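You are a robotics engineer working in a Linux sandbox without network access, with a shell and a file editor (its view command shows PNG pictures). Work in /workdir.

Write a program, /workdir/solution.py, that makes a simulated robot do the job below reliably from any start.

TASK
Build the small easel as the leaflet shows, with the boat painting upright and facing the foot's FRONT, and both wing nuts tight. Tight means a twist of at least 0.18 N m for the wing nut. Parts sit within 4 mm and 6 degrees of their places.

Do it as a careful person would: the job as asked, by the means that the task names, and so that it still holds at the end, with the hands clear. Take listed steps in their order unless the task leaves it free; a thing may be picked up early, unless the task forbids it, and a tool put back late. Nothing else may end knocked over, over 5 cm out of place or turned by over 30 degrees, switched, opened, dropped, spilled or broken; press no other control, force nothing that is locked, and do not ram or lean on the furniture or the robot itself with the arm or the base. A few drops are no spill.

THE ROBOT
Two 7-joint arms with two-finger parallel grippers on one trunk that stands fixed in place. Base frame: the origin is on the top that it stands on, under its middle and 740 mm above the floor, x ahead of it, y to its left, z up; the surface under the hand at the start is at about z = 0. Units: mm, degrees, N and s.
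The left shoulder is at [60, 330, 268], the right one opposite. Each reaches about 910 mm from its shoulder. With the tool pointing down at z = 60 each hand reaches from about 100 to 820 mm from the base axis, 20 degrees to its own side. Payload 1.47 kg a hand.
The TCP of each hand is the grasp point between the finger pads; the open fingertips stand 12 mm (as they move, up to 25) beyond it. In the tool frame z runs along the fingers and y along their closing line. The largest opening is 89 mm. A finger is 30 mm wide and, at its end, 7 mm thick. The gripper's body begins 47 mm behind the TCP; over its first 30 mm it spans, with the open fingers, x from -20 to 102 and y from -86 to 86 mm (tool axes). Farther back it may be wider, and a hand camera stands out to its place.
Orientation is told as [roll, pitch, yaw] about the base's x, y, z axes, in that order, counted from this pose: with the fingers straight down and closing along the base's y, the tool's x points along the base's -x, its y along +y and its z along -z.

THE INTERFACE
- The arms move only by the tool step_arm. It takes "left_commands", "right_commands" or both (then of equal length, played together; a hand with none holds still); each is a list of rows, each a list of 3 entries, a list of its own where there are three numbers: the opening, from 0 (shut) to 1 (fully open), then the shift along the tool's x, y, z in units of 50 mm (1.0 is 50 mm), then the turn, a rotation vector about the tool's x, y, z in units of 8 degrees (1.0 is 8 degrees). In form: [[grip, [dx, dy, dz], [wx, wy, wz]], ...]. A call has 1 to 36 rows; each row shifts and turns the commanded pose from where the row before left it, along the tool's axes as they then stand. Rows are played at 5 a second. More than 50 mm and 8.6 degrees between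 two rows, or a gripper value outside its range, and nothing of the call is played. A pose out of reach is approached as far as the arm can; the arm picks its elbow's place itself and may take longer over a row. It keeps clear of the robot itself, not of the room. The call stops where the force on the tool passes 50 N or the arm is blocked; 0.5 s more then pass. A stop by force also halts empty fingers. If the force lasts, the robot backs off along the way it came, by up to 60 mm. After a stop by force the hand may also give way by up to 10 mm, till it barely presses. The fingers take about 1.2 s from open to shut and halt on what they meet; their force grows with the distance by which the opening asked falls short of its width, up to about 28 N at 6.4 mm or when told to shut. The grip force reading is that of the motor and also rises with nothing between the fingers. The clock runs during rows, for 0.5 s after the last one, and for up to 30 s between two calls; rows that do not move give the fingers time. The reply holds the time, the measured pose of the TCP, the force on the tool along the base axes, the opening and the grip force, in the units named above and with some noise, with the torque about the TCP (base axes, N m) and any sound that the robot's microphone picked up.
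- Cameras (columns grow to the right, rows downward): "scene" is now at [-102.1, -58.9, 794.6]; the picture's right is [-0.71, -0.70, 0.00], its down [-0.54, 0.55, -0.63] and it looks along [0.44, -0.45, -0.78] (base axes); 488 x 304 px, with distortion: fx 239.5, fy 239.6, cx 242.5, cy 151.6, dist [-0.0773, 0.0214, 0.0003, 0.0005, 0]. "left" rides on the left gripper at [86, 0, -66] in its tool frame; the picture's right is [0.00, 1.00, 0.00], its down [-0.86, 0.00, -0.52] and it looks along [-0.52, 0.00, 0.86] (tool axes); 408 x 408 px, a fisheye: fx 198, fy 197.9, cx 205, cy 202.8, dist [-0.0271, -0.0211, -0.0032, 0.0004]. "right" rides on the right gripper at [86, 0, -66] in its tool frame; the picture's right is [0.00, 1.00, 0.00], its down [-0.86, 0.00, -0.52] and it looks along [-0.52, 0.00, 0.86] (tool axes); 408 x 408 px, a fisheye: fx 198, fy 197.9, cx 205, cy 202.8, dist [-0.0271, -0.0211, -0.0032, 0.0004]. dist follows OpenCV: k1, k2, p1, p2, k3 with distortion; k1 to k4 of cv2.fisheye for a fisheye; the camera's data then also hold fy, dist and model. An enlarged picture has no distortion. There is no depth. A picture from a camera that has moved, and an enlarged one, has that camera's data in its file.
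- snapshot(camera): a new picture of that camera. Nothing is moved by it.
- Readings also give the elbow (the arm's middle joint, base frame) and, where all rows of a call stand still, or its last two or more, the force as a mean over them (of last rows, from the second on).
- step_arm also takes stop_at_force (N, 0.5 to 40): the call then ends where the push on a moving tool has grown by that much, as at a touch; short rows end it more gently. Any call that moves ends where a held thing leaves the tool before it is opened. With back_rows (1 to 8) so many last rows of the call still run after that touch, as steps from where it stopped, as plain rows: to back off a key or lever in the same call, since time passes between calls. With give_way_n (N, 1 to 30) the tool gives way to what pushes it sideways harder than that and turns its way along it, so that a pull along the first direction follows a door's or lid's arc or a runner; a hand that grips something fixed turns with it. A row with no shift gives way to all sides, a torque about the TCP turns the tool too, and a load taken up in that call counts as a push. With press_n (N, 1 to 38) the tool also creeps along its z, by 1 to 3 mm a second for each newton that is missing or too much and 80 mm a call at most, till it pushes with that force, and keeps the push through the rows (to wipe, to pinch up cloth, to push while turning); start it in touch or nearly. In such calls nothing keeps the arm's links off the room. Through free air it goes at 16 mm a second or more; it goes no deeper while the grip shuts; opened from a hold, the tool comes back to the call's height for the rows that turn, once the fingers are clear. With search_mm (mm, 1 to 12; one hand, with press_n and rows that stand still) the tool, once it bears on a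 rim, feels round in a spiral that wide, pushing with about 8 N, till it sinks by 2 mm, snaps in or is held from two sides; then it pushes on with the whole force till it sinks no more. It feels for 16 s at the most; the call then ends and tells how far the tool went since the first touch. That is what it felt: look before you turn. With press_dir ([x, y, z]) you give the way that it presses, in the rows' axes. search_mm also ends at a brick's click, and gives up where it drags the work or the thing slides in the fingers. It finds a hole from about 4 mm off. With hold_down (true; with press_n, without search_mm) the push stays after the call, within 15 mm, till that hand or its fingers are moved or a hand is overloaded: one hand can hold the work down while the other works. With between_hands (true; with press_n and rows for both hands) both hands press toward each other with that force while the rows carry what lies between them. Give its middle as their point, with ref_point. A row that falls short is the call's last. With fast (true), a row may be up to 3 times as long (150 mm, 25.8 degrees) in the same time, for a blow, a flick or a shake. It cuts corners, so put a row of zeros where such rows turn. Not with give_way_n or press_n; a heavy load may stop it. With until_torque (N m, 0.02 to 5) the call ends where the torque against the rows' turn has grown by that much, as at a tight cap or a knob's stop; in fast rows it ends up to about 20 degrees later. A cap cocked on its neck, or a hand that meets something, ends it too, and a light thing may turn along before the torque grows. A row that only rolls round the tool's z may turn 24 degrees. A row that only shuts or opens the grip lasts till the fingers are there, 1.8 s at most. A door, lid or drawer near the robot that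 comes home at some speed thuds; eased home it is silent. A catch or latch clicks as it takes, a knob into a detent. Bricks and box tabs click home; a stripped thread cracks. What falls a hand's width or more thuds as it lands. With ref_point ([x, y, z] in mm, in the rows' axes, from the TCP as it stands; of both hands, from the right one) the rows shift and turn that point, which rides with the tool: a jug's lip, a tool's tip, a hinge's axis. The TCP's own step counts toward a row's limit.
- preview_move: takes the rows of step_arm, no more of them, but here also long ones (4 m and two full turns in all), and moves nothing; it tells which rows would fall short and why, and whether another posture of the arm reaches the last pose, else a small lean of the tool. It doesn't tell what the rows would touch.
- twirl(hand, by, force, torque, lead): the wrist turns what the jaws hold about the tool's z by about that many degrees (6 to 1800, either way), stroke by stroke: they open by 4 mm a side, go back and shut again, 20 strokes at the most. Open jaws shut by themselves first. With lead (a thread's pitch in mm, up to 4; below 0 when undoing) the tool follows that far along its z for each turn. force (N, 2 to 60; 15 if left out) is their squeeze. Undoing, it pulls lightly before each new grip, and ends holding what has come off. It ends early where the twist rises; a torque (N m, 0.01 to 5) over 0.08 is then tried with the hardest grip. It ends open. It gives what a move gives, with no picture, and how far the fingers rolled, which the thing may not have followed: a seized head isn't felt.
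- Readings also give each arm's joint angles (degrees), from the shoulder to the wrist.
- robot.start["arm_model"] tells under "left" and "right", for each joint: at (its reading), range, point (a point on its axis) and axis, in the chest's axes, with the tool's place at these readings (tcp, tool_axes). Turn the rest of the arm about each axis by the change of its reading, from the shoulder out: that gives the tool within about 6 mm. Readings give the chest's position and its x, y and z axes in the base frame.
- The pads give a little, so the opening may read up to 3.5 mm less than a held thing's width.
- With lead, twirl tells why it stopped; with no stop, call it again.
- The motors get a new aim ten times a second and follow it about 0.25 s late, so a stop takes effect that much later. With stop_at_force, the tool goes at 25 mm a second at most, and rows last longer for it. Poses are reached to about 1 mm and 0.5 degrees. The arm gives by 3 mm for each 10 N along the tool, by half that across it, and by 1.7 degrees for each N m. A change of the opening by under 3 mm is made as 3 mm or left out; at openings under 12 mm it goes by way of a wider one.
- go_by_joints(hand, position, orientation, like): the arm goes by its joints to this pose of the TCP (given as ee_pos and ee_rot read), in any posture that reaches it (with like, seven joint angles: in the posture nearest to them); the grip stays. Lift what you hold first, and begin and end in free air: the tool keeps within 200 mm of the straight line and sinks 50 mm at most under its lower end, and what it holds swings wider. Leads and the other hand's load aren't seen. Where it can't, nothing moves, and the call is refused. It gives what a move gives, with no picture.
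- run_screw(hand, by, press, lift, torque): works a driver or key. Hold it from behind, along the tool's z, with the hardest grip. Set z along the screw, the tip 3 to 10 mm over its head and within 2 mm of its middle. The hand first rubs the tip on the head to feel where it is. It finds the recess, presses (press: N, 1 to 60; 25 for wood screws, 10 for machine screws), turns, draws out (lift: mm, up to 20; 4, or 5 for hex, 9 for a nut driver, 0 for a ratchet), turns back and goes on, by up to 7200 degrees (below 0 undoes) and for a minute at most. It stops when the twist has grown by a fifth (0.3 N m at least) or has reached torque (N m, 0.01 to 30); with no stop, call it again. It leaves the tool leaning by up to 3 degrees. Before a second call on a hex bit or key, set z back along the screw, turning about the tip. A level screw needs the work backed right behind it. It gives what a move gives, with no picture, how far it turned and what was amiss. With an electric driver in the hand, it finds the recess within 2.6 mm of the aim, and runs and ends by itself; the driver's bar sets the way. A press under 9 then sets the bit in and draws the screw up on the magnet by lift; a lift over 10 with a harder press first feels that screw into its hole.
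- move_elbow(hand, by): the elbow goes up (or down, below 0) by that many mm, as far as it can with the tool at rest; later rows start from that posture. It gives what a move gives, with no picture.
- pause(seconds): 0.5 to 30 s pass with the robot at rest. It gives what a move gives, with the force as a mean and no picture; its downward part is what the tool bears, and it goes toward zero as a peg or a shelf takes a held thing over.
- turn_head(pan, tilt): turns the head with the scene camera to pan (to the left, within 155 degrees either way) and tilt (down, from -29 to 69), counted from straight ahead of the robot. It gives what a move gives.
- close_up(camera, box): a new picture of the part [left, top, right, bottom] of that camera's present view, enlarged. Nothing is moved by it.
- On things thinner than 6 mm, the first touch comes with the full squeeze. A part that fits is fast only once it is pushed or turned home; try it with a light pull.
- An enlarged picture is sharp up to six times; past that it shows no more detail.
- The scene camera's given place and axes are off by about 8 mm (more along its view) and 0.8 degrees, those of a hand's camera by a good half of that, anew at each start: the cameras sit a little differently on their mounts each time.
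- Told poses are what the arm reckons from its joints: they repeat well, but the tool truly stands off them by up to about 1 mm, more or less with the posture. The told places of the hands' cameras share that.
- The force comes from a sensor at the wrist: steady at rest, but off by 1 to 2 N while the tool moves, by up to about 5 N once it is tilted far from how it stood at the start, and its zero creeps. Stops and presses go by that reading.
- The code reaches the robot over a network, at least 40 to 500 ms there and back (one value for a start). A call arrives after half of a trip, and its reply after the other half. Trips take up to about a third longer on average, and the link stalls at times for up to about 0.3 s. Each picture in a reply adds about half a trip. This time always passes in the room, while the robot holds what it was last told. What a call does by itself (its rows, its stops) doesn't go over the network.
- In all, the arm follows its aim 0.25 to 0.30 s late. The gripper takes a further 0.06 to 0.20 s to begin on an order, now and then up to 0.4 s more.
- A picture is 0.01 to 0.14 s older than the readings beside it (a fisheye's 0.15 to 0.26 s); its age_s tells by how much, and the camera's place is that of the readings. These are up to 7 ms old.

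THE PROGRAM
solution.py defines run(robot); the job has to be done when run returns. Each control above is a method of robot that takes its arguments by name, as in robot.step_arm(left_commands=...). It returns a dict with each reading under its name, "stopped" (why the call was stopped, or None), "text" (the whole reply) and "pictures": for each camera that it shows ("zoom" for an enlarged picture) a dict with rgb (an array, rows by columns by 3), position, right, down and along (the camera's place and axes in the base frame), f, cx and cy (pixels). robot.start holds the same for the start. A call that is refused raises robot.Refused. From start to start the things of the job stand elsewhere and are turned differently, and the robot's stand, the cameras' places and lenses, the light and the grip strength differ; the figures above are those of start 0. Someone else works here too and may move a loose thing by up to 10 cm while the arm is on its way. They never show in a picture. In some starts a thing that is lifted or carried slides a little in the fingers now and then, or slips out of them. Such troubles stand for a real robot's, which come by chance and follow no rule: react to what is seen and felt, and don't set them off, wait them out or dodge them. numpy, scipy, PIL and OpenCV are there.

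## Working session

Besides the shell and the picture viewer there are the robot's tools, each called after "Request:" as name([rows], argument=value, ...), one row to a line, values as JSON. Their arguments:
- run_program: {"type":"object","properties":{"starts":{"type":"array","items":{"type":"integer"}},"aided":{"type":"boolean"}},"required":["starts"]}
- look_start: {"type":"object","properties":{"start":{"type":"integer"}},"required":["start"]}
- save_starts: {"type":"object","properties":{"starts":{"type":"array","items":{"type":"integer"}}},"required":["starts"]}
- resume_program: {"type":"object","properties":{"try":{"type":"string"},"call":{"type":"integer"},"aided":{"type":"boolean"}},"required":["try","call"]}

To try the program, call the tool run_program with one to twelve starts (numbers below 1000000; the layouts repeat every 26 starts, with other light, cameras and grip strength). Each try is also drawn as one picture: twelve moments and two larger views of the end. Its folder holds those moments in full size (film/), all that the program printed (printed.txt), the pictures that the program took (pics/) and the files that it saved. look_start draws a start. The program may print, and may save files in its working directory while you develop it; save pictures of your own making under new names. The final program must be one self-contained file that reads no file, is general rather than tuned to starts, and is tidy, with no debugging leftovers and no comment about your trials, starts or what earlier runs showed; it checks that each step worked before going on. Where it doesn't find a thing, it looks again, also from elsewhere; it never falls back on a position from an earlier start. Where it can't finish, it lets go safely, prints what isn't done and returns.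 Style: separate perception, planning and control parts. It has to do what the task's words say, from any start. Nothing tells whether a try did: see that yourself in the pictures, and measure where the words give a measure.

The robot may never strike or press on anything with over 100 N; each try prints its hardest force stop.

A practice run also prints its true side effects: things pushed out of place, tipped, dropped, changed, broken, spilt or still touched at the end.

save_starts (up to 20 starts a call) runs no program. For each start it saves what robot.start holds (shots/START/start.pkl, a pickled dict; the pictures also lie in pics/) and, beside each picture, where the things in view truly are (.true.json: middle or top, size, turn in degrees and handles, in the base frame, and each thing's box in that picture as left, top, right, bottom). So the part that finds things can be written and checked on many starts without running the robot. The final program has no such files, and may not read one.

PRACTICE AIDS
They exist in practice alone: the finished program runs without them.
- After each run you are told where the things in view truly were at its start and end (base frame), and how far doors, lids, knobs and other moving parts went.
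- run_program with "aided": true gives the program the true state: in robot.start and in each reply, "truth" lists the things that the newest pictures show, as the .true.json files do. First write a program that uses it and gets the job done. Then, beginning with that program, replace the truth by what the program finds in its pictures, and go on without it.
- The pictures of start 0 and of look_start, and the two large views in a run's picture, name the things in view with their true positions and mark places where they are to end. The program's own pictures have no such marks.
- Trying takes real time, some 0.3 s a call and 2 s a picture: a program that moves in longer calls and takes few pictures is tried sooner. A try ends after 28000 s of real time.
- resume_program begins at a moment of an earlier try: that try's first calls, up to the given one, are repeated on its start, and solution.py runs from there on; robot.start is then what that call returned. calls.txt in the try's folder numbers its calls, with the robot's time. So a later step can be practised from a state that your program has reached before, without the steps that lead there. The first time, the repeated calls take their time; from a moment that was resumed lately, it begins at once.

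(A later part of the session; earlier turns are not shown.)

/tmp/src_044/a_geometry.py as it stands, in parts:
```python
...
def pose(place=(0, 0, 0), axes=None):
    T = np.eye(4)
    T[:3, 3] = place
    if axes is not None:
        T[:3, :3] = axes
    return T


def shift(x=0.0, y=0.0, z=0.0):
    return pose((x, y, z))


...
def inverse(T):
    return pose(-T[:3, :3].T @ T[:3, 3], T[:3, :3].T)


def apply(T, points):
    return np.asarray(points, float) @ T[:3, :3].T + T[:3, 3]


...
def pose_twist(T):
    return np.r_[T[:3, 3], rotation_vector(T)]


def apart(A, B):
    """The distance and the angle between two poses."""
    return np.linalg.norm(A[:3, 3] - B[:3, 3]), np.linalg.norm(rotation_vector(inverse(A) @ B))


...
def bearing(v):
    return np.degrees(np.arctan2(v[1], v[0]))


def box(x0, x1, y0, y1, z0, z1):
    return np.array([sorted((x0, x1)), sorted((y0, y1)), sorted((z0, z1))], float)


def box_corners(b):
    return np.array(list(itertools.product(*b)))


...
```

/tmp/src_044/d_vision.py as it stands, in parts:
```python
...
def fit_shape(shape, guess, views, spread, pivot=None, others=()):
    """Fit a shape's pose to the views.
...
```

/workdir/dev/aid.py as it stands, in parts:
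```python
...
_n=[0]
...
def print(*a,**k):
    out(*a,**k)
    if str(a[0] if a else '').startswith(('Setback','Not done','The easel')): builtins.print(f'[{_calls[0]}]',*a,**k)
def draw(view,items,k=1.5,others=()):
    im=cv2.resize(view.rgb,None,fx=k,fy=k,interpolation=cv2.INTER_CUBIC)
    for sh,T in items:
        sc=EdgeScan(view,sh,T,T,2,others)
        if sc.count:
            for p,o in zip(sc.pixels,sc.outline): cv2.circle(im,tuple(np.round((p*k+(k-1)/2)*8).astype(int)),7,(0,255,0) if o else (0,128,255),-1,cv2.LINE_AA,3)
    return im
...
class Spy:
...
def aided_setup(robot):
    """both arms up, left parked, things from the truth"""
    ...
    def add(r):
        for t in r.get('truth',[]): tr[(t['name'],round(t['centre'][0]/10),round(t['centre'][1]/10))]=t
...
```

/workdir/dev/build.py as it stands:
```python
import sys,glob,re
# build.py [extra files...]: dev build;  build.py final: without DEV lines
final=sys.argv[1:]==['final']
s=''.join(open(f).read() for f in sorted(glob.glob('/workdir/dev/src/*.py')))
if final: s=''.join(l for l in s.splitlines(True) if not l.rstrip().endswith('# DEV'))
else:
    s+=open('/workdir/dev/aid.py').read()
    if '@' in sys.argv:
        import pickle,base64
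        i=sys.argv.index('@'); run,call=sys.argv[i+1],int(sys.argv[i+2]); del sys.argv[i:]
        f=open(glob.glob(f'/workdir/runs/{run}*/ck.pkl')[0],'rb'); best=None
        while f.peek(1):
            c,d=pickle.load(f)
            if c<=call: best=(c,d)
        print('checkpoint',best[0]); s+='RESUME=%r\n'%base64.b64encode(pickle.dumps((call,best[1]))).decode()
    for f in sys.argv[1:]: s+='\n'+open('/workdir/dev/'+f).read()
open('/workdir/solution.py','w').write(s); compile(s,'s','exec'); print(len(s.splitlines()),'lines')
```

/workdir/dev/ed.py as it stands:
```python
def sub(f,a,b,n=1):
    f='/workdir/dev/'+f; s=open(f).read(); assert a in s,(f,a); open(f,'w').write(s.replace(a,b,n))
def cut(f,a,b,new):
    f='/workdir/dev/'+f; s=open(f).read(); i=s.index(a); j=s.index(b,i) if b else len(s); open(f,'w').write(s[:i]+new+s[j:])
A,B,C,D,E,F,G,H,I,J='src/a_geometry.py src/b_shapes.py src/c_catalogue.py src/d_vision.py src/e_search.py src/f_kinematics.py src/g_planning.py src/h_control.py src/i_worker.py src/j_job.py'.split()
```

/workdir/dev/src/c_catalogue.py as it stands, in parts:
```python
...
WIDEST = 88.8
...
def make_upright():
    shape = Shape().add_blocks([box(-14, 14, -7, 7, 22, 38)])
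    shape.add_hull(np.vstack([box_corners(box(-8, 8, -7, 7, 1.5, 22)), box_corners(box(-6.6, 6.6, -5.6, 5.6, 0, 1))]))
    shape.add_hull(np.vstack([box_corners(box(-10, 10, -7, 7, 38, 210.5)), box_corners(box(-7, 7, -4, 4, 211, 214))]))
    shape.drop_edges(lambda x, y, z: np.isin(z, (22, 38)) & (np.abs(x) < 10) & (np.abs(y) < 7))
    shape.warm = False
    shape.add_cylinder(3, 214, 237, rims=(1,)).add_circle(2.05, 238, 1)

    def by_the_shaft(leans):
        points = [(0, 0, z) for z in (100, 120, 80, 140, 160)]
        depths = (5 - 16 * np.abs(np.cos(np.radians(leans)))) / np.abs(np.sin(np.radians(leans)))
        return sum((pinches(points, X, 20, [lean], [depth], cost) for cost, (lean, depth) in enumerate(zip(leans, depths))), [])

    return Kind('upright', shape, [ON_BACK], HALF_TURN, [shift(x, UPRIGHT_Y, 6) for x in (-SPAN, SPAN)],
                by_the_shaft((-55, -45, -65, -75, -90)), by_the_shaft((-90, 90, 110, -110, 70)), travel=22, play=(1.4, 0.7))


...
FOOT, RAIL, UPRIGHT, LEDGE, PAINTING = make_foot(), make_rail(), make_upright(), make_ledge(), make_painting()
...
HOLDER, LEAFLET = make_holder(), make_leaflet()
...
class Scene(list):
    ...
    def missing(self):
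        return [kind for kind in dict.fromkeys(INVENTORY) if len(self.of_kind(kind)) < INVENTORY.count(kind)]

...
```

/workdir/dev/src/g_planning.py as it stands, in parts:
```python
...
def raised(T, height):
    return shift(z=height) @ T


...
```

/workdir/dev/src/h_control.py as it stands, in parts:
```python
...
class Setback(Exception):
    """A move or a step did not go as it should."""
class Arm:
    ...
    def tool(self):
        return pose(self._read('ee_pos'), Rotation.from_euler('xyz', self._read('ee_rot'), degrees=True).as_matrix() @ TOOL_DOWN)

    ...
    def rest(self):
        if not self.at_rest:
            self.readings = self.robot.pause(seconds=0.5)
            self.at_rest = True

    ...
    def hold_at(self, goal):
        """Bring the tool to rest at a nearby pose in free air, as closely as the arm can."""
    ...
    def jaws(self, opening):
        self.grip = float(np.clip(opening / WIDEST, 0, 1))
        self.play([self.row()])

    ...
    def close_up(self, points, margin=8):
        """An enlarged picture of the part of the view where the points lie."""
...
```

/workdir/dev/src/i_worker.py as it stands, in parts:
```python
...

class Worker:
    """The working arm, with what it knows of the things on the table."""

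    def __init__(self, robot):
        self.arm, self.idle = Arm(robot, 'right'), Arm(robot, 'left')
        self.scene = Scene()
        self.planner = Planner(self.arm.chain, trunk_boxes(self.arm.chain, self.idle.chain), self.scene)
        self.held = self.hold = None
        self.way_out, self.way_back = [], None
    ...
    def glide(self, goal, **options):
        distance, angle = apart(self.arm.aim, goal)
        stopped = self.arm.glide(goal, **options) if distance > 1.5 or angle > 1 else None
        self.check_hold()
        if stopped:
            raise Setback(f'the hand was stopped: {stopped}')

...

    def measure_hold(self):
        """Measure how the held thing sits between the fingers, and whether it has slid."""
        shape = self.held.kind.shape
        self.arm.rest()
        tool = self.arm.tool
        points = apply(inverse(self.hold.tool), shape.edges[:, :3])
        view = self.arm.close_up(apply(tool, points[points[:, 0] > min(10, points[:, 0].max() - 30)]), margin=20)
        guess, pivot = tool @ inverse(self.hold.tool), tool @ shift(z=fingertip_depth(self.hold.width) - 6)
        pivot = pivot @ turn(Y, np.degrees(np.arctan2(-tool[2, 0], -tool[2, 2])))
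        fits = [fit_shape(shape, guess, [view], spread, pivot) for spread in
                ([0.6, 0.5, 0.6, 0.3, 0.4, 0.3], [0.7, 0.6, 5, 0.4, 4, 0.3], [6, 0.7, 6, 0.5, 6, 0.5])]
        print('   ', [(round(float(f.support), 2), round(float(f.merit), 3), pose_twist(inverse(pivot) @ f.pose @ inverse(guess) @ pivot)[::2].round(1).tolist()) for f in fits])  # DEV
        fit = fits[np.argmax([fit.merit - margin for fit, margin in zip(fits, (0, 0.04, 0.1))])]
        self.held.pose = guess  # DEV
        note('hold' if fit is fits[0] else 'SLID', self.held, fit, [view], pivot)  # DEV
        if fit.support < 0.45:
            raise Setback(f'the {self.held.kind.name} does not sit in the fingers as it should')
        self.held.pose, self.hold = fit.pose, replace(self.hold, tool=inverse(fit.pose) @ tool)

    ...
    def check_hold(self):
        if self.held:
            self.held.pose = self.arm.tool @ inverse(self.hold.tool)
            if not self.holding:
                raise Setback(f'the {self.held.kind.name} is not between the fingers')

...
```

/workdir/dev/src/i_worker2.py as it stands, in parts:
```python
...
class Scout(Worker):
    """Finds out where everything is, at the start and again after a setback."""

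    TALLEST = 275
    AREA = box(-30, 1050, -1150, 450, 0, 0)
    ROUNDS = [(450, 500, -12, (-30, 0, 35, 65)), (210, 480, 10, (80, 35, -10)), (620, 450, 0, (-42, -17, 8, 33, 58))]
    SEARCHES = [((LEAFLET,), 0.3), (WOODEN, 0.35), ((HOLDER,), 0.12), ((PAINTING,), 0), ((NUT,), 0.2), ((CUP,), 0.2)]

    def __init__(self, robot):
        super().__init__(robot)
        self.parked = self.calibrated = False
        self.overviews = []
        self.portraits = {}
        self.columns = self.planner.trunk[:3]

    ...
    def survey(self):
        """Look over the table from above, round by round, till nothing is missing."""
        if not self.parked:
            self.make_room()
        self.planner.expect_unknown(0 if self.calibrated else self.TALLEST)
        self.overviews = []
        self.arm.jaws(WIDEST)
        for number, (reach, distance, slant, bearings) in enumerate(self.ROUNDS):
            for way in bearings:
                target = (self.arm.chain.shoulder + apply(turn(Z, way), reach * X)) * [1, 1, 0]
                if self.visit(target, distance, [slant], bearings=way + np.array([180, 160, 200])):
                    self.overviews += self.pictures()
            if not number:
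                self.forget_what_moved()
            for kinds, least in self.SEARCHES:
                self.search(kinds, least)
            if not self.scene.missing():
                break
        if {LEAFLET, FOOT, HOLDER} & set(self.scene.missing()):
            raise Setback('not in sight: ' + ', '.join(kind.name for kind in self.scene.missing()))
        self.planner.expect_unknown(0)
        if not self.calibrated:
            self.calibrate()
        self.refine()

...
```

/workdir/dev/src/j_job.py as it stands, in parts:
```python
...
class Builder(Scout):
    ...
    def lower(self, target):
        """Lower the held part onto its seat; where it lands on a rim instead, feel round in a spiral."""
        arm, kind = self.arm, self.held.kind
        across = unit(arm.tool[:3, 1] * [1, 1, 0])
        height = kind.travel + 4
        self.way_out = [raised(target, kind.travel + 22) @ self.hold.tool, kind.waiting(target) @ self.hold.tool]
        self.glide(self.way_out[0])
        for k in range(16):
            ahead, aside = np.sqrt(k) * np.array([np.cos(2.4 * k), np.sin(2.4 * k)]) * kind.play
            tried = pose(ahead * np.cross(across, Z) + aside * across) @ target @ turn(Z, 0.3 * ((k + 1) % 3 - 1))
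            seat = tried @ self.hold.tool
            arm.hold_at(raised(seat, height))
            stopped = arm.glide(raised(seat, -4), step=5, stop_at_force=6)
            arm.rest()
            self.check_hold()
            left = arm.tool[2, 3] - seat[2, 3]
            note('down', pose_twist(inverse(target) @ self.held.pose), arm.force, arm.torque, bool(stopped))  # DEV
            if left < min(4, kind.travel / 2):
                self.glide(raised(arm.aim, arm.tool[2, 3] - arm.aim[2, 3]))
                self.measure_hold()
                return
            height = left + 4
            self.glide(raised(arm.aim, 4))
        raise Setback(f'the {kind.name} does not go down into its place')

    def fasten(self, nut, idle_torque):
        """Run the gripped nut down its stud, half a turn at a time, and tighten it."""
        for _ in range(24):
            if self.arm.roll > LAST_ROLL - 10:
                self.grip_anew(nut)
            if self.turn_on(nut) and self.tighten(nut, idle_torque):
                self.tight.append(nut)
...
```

View /tmp/m.png

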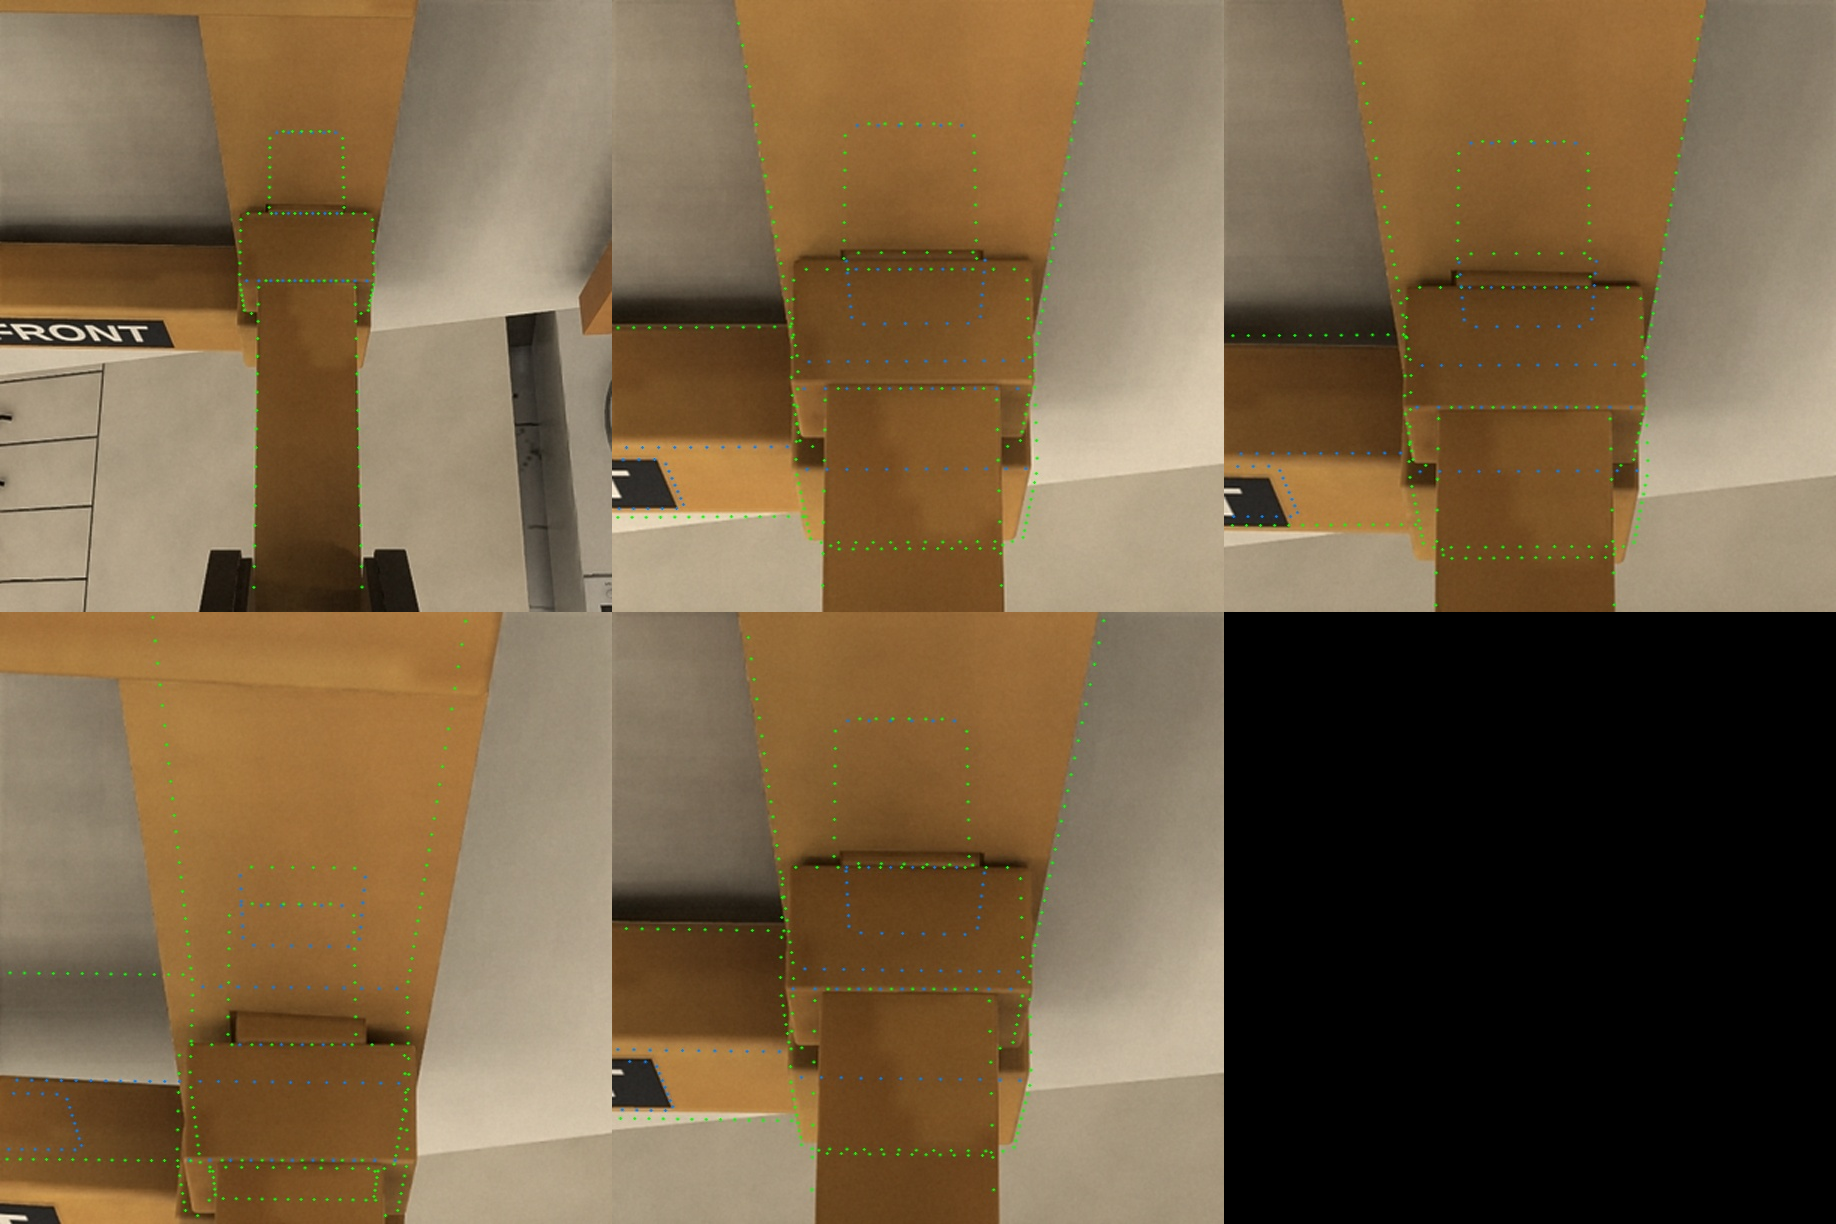

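```bash
cd /workdir/dev; cat > x9.py <<'E'
def run(robot):
    b=aided_setup(robot); arm=b.arm; robot=arm.robot
    arm.grip=0.0
    foot=b.scene.foot
    cands=[foot.pose@P@tw for P in UPRIGHT.places for tw in UPRIGHT.twins]
    target=min(cands,key=lambda T:sum(apart(T,b.held.pose)))
    def tell(tag):
        arm.rest()
        v=arm.close_up(apply(target,box_corners(box(-20,20,-20,20,10,50))))
        b.check_hold()
        tr=arm.readings['truth']
        f=[t for t in tr if t['name']=='easel foot'][0]
        u=min([t for t in tr if t['name']=='easel upright'],key=lambda t:np.linalg.norm(t['centre']-b.held.middle))
        print(tag,'believed',pose_twist(inverse(target)@b.held.pose),'true-believed middle',(u['centre']-b.held.middle)@target[:3,:3],'tilt',u['tilt'],'foot',(f['centre']-foot.middle)@target[:3,:3],round(f['yaw']-bearing(foot.pose[:3,0]),2),arm.force)
        _n[0]+=1; cv2.imwrite(f'p{_n[0]:02d}.jpg',draw(v,[(UPRIGHT.shape,b.held.pose),(FOOT.shape,foot.pose)])[:,:,::-1])
    tell('start')
    kind=UPRIGHT; height=26
    for dx,dy,step in [(5,0,1.5)]*3+[(5,0,5)]*4+[(3,0,5),(2.5,0,5),(2,0,5),(1.5,0,5),(1,0,5),(0.5,0,5),(0,0,5)]:
        seat = target @shift(dx,dy) @ b.hold.tool
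        arm.hold_at(raised(seat, height))
        arm.glide(raised(seat, -4), step=step, stop_at_force=6)
        tell(f'down {dx} {dy} {step}')
        left = arm.tool[2, 3] - seat[2, 3]
        if left<4: break
        height=left+4
        b.glide(raised(arm.aim, 4))
        h=b.hold; b.measure_hold(); b.hold=h
E
python build.py x9.py @ 046_start141 268
```

```text
checkpoint 268
2515 lines
```

Request:
resume_program(try="046_start141", call=267, aided=true)

```text
start 141: the program ran to its end; ended at 549 s after 113 calls; force stops 0; side effects: ez post0 is still touched; picture: runs/050_start141/film.png
truly, at the start (base frame, mm): easel foot middle [617.0, -346.0, 22.0], turned 121.0 degrees; notched back rail middle [284.0, -128.0, 13.0], turned 118.0 degrees; easel upright middle [676.0, -510.0, 7.0], turned 135.0 degrees; dipper cup middle [174.0, -156.0, 16.0], turned 54.0 degrees; easel upright middle [785.0, -509.0, 7.0], turned 136.0 degrees; dipper cup middle [181.0, -391.0, 16.0], turned 154.0 degrees; easel ledge middle [762.0, -663.0, 11.0], turned -135.0 degrees; small boat painting middle [389.0, -380.0, 68.0], turned 135.0 degrees; canvas clamp middle [511.0, -209.0, 11.0], turned -144.0 degrees; head rail middle [457.0, -148.0, 6.0], turned -146.0 degrees; wing nut middle [422.0, -100.0, 11.0], turned -120.0 degrees; wing nut middle [388.0, -30.0, 11.0], turned -96.0 degrees; canvas holder middle [389.0, -380.0, 15.0], turned 135.0 degrees; leaflet middle [367.0, -670.0, 133.0], turned 142.0 degrees
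truly, at the end (base frame, mm): easel foot middle [617.0, -346.0, 22.0], turned 121.0 degrees; notched back rail middle [570.0, -375.0, 17.0], turned 121.0 degrees; easel upright middle [585.0, -283.0, 150.0], turned -59.0 degrees; dipper cup middle [174.0, -156.0, 16.0], turned 54.0 degrees; easel upright middle [658.0, -404.0, 125.0], turned -59.0 degrees; dipper cup middle [181.0, -391.0, 16.0], turned 154.0 degrees; easel ledge middle [526.0, -500.0, 11.0], turned 100.0 degrees; small boat painting middle [389.0, -380.0, 68.0], turned 135.0 degrees; canvas clamp middle [511.0, -209.0, 11.0], turned -144.0 degrees; head rail middle [457.0, -148.0, 6.0], turned -146.0 degrees; wing nut middle [422.0, -100.0, 11.0], turned -120.0 degrees; wing nut middle [388.0, -30.0, 11.0], turned -96.0 degrees; canvas holder middle [389.0, -380.0, 15.0], turned 135.0 degrees; leaflet middle [367.0, -670.0, 133.0], turned 142.0 degrees
```

```bash
cd /workdir/runs/050_start141; grep -v "truth-fit\|hold#\|SLID#" log.txt; python -c "
import cv2,numpy as np,glob
fs=sorted(glob.glob('p*.jpg'))[1:13]; print(fs)
ims=[cv2.imread(f)[60:460,130:480] for f in fs]
while len(ims)<12: ims.append(ims[0]*0)
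cv2.imwrite('/tmp/m.png',np.vstack([np.hstack(ims[i:i+4]) for i in (0,4,8)]))"
```

```text
start believed [-0.05  0.81 44.67  0.2   0.16 -0.03] true-believed middle [-0.18 -0.25  1.69] tilt 0 foot [-1.02 -0.36 -0.24] 0.1 [-0.7  0.4 -1.2]
down 5 0 1.5 believed [ 5.42 -0.47 20.29 -0.2  -0.12 -0.01] true-believed middle [-0.65 -0.18  2.06] tilt 0 foot [-1.02 -0.36 -0.24] 0.1 [-0.9  0.   0. ]
    [(0.99, 0.859, [-0.5, -1.0, -0.3]), (1.0, 0.862, [-0.1, -1.4, -0.3]), (1.0, 0.878, [-0.6, -1.2, -0.1])]
down 5 0 1.5 believed [ 5.85 -0.18 20.09 -0.2  -0.19  0.02] true-believed middle [-0.94 -0.47  2.26] tilt 1 foot [-1.02 -0.36 -0.24] 0.1 [-0.8  0.   0.1]
    [(1.0, 0.835, [-0.5, -0.9, -0.3]), (1.0, 0.812, [-0.1, -1.3, -0.3]), (1.0, 0.842, [-1.1, -1.0, 0.1])]
down 5 0 1.5 believed [ 5.16 -0.71 20.29 -0.2   0.09  0.  ] true-believed middle [-0.83  0.06  2.06] tilt 1 foot [-1.02 -0.36 -0.24] 0.1 [-0.6 -0.2 -0.3]
    [(1.0, 0.856, [-0.2, -0.6, -0.1]), (1.0, 0.846, [-0.0, -0.9, 0.1]), (1.0, 0.849, [-0.3, -0.8, 0.2])]
down 5 0 5 believed [ 5.05 -0.42 20.09 -0.2   0.02 -0.07] true-believed middle [-0.58 -0.23  2.26] tilt 2 foot [-1.02 -0.36 -0.24] 0.1 [-0.5 -0.2 -0.3]
    [(0.99, 0.746, [-0.0, -0.7, 0.2]), (0.99, 0.849, [-0.0, -1.6, 1.0]), (0.99, 0.857, [-0.3, -1.5, 1.1])]
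down 5 0 5 believed [ 4.39 -0.83 20.29 -0.2   0.09  0.  ] true-believed middle [-0.06  0.18  2.06] tilt 2 foot [-1.02 -0.36 -0.24] 0.1 [-0.5 -0.2 -0.7]
    [(1.0, 0.73, [0.2, -0.4, 0.3]), (0.99, 0.803, [-0.0, -2.0, 1.7]), (0.99, 0.807, [-0.4, -1.8, 1.8])]
down 5 0 5 believed [ 4.85 -0.06 20.19 -0.2   0.09  0.  ] true-believed middle [-0.52 -0.59  2.16] tilt 3 foot [-1.02 -0.36 -0.24] 0.1 [-0.6 -0.1 -0.1]
    [(0.97, 0.648, [0.3, -0.3, 0.4]), (1.0, 0.846, [0.0, -1.5, 2.0]), (1.0, 0.851, [0.1, -1.5, 2.0])]
down 5 0 5 believed [ 4.52 -1.48 20.19 -0.2   0.16  0.07] true-believed middle [-0.84 -0.03  2.16] tilt 3 foot [-1.02 -0.36 -0.24] 0.1 [-0.5 -0.1 -0.3]
    [(0.94, 0.63, [0.4, -0.1, 0.5]), (0.99, 0.779, [-0.1, -2.6, 3.1]), (0.99, 0.796, [-0.7, -2.4, 3.3])]
down 3 0 5 believed [ 2.18 -0.44 19.6  -0.2   0.09  0.  ] true-believed middle [-0.07 -0.04  2.76] tilt 4 foot [-1.02 -0.36 -0.24] 0.1 [-0.3 -0.1 -0.4]
    [(0.94, 0.506, [0.3, -0.1, 0.4]), (1.0, 0.836, [-0.0, -2.3, 3.2]), (1.0, 0.846, [-0.7, -2.1, 3.4])]
down 2.5 0 5 believed [ 2.33 -0.18 19.69 -0.2   0.09  0.  ] true-believed middle [-0.23 -0.3   2.66] tilt 5 foot [-1.02 -0.36 -0.24] 0.1 [-0.5 -0.1 -0.7]
    [(0.81, 0.478, [0.4, 0.1, 0.3]), (1.0, 0.817, [-0.0, -2.4, 3.8]), (1.0, 0.821, [-0.4, -2.3, 4.0])]
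down 2 0 5 believed [ 1.61 -0.8  19.8  -0.2   0.09  0.  ] true-believed middle [-0.88 -0.02  2.56] tilt 5 foot [-1.02 -0.36 -0.24] 0.1 [-0.4 -0.1 -0.1]
    [(0.85, 0.426, [0.6, 0.3, 0.5]), (1.0, 0.785, [-0.0, -2.5, 4.5]), (1.0, 0.789, [-0.5, -2.4, 4.7])]
down 1.5 0 5 believed [ 1.53 -0.35 19.58  0.    0.02  0.03] true-believed middle [-0.14  0.8   2.77] tilt 6 foot [-1.02 -0.36 -0.24] 0.1 [-0.6 -0.3  0. ]
    [(0.65, 0.38, [0.5, 0.4, 0.3]), (1.0, 0.764, [0.1, -3.0, 5.3]), (1.0, 0.762, [0.7, -3.2, 5.1])]
down 1 0 5 believed [ 0.79 -0.83 19.54 -0.1   0.02  0.03] true-believed middle [0.09 0.21 2.82] tilt 7 foot [-1.02 -0.36 -0.24] 0.1 [-0.7 -0.3 -0.3]
    [(0.62, 0.341, [0.8, 1.0, 0.5]), (0.99, 0.746, [0.1, -2.7, 6.0]), (0.99, 0.745, [0.9, -2.9, 5.7])]
down 0.5 0 5 believed [ 0.45 -0.41 19.18  0.    0.02  0.03] true-believed middle [-0.43  0.51  3.17] tilt 8 foot [-1.02 -0.36 -0.24] 0.1 [-0.5 -0.1 -0.6]
    [(0.5, 0.305, [0.9, 1.2, 0.5]), (0.99, 0.778, [0.1, -3.3, 7.3]), (0.99, 0.74, [0.1, -3.6, 7.9])]
down 0 0 5 believed [-0.08 -0.32 18.78  0.    0.02  0.03] true-believed middle [-0.76  0.93  2.57] tilt 10 foot [-1.02 -0.36 -0.24] 0.1 [-0.4 -0.2  0. ]
    [(0.52, 0.227, [0.8, 1.2, 0.5]), (0.98, 0.762, [0.1, -3.2, 8.6]), (0.98, 0.759, [0.3, -3.3, 8.6])]
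['p02.jpg', 'p04.jpg', 'p06.jpg', 'p08.jpg', 'p10.jpg', 'p12.jpg', 'p14.jpg', 'p16.jpg', 'p18.jpg', 'p20.jpg', 'p22.jpg', 'p24.jpg']
```

View /tmp/m.png

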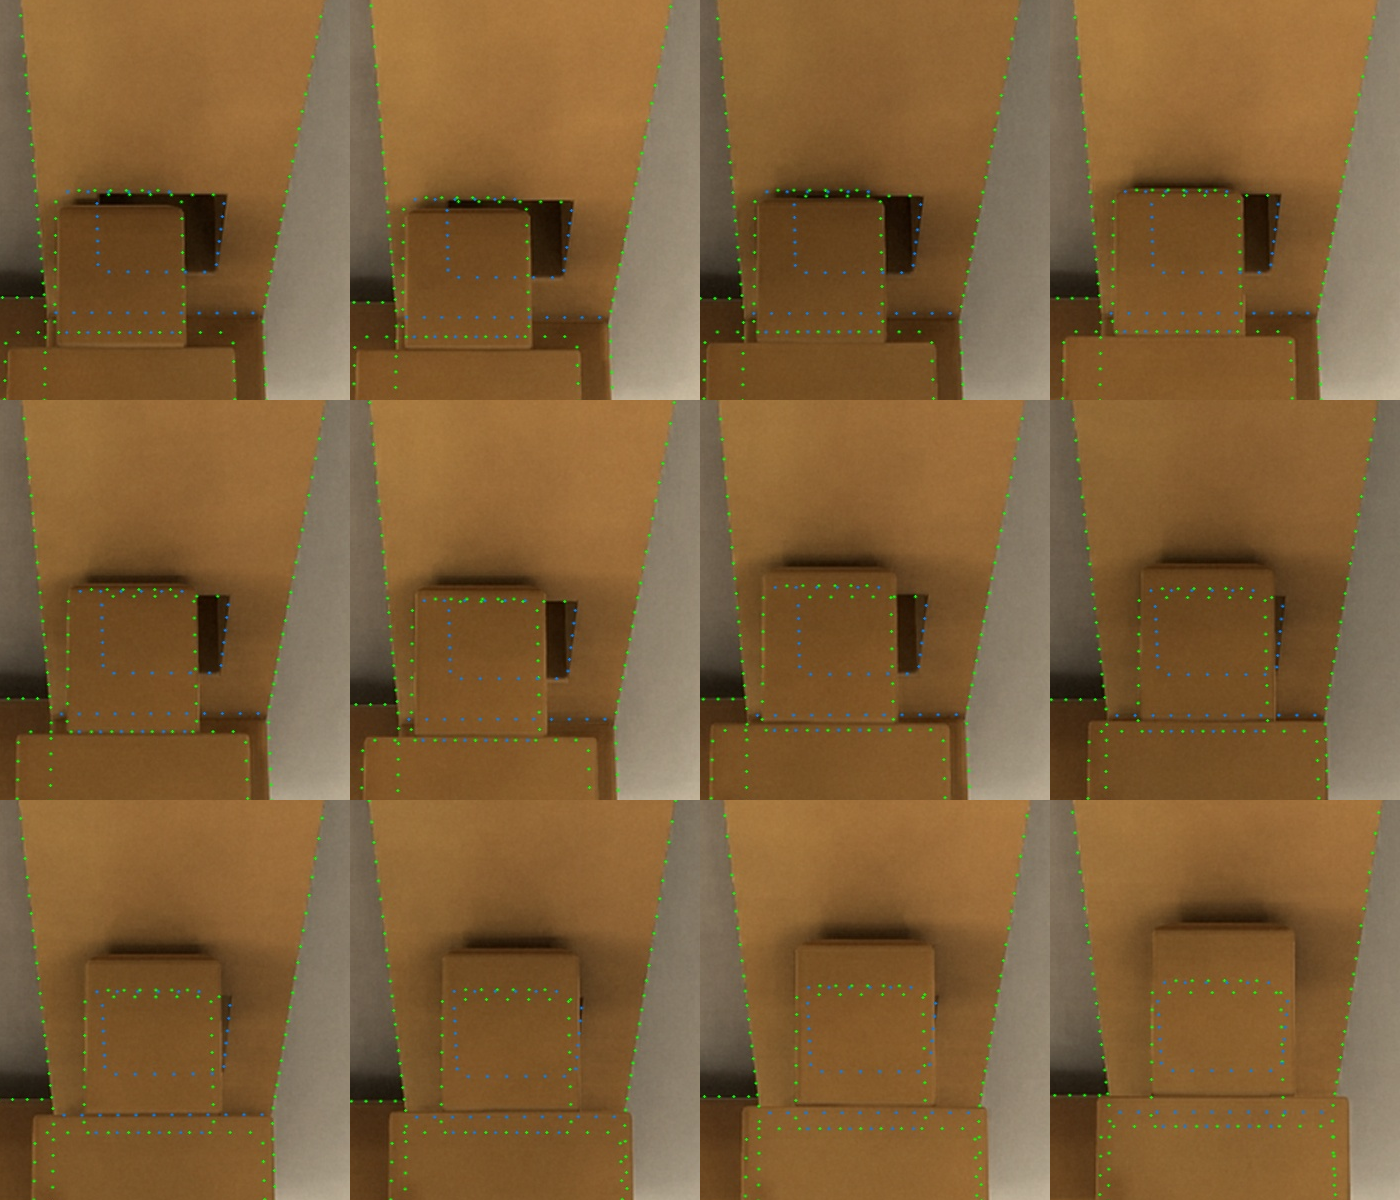

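```bash
cd /workdir/dev; cp -r src /tmp/src_046; python - <<'E'
from ed import *
S='src/i_worker2.py'
cut(I,"    def measure_hold(self):","        shape = self.held","""    def measure_hold(self, ways=SLIDES):
        \"\"\"Measure how the held thing sits between the fingers, and whether it has slid in one of these ways.\"\"\"
""")
cut(I,"        fits = [fit_shape(shape, guess, [view], spread, pivot) for spread in","        print('   ', [(round","""        fits = [fit_shape(shape, guess, [view], spread, pivot) for spread, _ in ways]
""")
sub(I,"fit.merit - margin for fit, margin in zip(fits, (0, 0.04, 0.1))]","fit.merit - margin for fit, (_, margin) in zip(fits, ways)]")
sub(I,"class Worker:","""# How far a thing may have moved in the fingers, and how much better a picture must bear that out to be believed.
SLIDES = [([0.6, 0.5, 0.6, 0.3, 0.4, 0.3], 0), ([0.7, 0.6, 5, 0.4, 4, 0.3], 0.04), ([6, 0.7, 6, 0.5, 6, 0.5], 0.1)]
SWINGS = [([0.5, 0.5, 0.3, 0.3, 2.5, 0.3], 0)]


class Worker:""")
cut(J,"            height = left + 4\n","        raise Setback(f'the {kind.name} does not go down","""            self.glide(raised(arm.aim, 4))
            if kind is UPRIGHT and abs(left - kind.travel) < 5:
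                # The touch tells how far down the tenon reaches, so that the picture can tell how it has swung.
                self.hold, left = replace(self.hold, tool=raised(self.hold.tool, left - kind.travel)), kind.travel
                self.measure_hold(SWINGS)
            else:
                self.measure_hold()
            height = left + 4
""")
sub(J,"for k in range(16):","for k in range(12):")
sub(C,"travel=22, play=(1.4, 0.7))","travel=22)")
sub(S,"((LEAFLET,), 0.3)","((LEAFLET,), 0.2)")
sub(S,"""            for way in bearings:
""","""            for way in np.add(bearings, aside):
""")
sub(S,"""        self.arm.jaws(WIDEST)
        for number""","""        self.arm.jaws(WIDEST)
        aside = next(self.asides)
        for number""")
sub(S,"""        self.overviews = []
        self.portraits = {}
""","""        self.asides = itertools.cycle((0, 9, -6))
        self.overviews = []
        self.portraits = {}
""")
sub(S,'"""Look over the table from above, round by round, till nothing is missing."""','"""Look over the table from above, round by round, till nothing is missing; each time from a little elsewhere."""')
E
cat > x9.py <<'E'
def run(robot):
    b=aided_setup(robot); arm=b.arm; robot=arm.robot
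    arm.grip=0.0
    foot=b.scene.foot
    cands=[foot.pose@P@tw for P in UPRIGHT.places for tw in UPRIGHT.twins]
    target=min(cands,key=lambda T:sum(apart(T,b.held.pose)))
    for _ in range(3):
        seat = target @shift(5,0) @ b.hold.tool
        arm.hold_at(raised(seat, 26))
        arm.glide(raised(seat, -4), step=5, stop_at_force=6)
        b.glide(raised(arm.aim, 4))
    b.lower(target)
E
python build.py x9.py @ 046_start141 268
```

```text
checkpoint 268
2512 lines
```

Request:
resume_program(try="046_start141", call=267, aided=true)

```text
start 141: the program ran to its end; ended at 469 s after 32 calls; force stops 0; side effects: ez post0 is still touched; picture: runs/051_start141/film.png
truly, at the start (base frame, mm): easel foot middle [617.0, -346.0, 22.0], turned 121.0 degrees; notched back rail middle [284.0, -128.0, 13.0], turned 118.0 degrees; easel upright middle [676.0, -510.0, 7.0], turned 135.0 degrees; dipper cup middle [174.0, -156.0, 16.0], turned 54.0 degrees; easel upright middle [785.0, -509.0, 7.0], turned 136.0 degrees; dipper cup middle [181.0, -391.0, 16.0], turned 154.0 degrees; easel ledge middle [762.0, -663.0, 11.0], turned -135.0 degrees; small boat painting middle [389.0, -380.0, 68.0], turned 135.0 degrees; canvas clamp middle [511.0, -209.0, 11.0], turned -144.0 degrees; head rail middle [457.0, -148.0, 6.0], turned -146.0 degrees; wing nut middle [422.0, -100.0, 11.0], turned -120.0 degrees; wing nut middle [388.0, -30.0, 11.0], turned -96.0 degrees; canvas holder middle [389.0, -380.0, 15.0], turned 135.0 degrees; leaflet middle [367.0, -670.0, 133.0], turned 142.0 degrees
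truly, at the end (base frame, mm): easel foot middle [617.0, -347.0, 22.0], turned 121.0 degrees; notched back rail middle [570.0, -375.0, 17.0], turned 121.0 degrees; easel upright middle [586.0, -284.0, 125.0], turned -59.0 degrees; dipper cup middle [174.0, -156.0, 16.0], turned 54.0 degrees; easel upright middle [658.0, -404.0, 125.0], turned -59.0 degrees; dipper cup middle [181.0, -391.0, 16.0], turned 154.0 degrees; easel ledge middle [526.0, -500.0, 11.0], turned 100.0 degrees; small boat painting middle [389.0, -380.0, 68.0], turned 135.0 degrees; canvas clamp middle [511.0, -209.0, 11.0], turned -144.0 degrees; head rail middle [457.0, -148.0, 6.0], turned -146.0 degrees; wing nut middle [422.0, -100.0, 11.0], turned -120.0 degrees; wing nut middle [388.0, -30.0, 11.0], turned -96.0 degrees; canvas holder middle [389.0, -380.0, 15.0], turned 135.0 degrees; leaflet middle [367.0, -670.0, 133.0], turned 142.0 degrees
```

```bash
cd /workdir/runs/051_start141; cat log.txt
```

```text
[285] down [-0.16 -0.22 19.76 -0.3   0.09  0.1 ] [-0.7  0.4 -0.4] [ 0.06 -0.16 -0.07] True
    [(1.0, 0.805, [-0.1, -0.1, 2.5])]
[288] hold#1 upright sup 1.00 n 124 [-0.09  0.21 -0.09 -0.24  2.54  0.01]
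    truth-fit [-0.03  0.45 -0.44]
[292] down [ 0.12 -0.25 21.4  -0.24 -0.21  0.21] [-0.7  0.  -0.1] [ 0.06 -0.09 -0.04] True
    [(0.99, 0.803, [0.2, 0.3, 1.5])]
[295] hold#2 upright sup 0.99 n 123 [ 0.2  -0.06  0.28 -0.08  1.5   0.02]
    truth-fit [ 0.68  0.1  -0.94]
[299] down [ 0.67 -0.21 -0.22 -0.24 -0.18 -0.39] [-0.6  0.4 -0.1] [ 0.11 -0.15 -0.04] True
    [(0.76, 0.603, [-0.1, -0.3, 0.0]), (0.78, 0.626, [-0.1, -0.8, 0.7]), (0.78, 0.644, [-1.4, -0.6, 1.2])]
[300] hold#3 upright sup 0.76 n 94 [-0.09 -0.1  -0.27 -0.04  0.04  0.01]
    truth-fit [ 0.32  0.38 -0.31]
```

```bash
cd /workdir/dev; python build.py
```

```text
2498 lines
```

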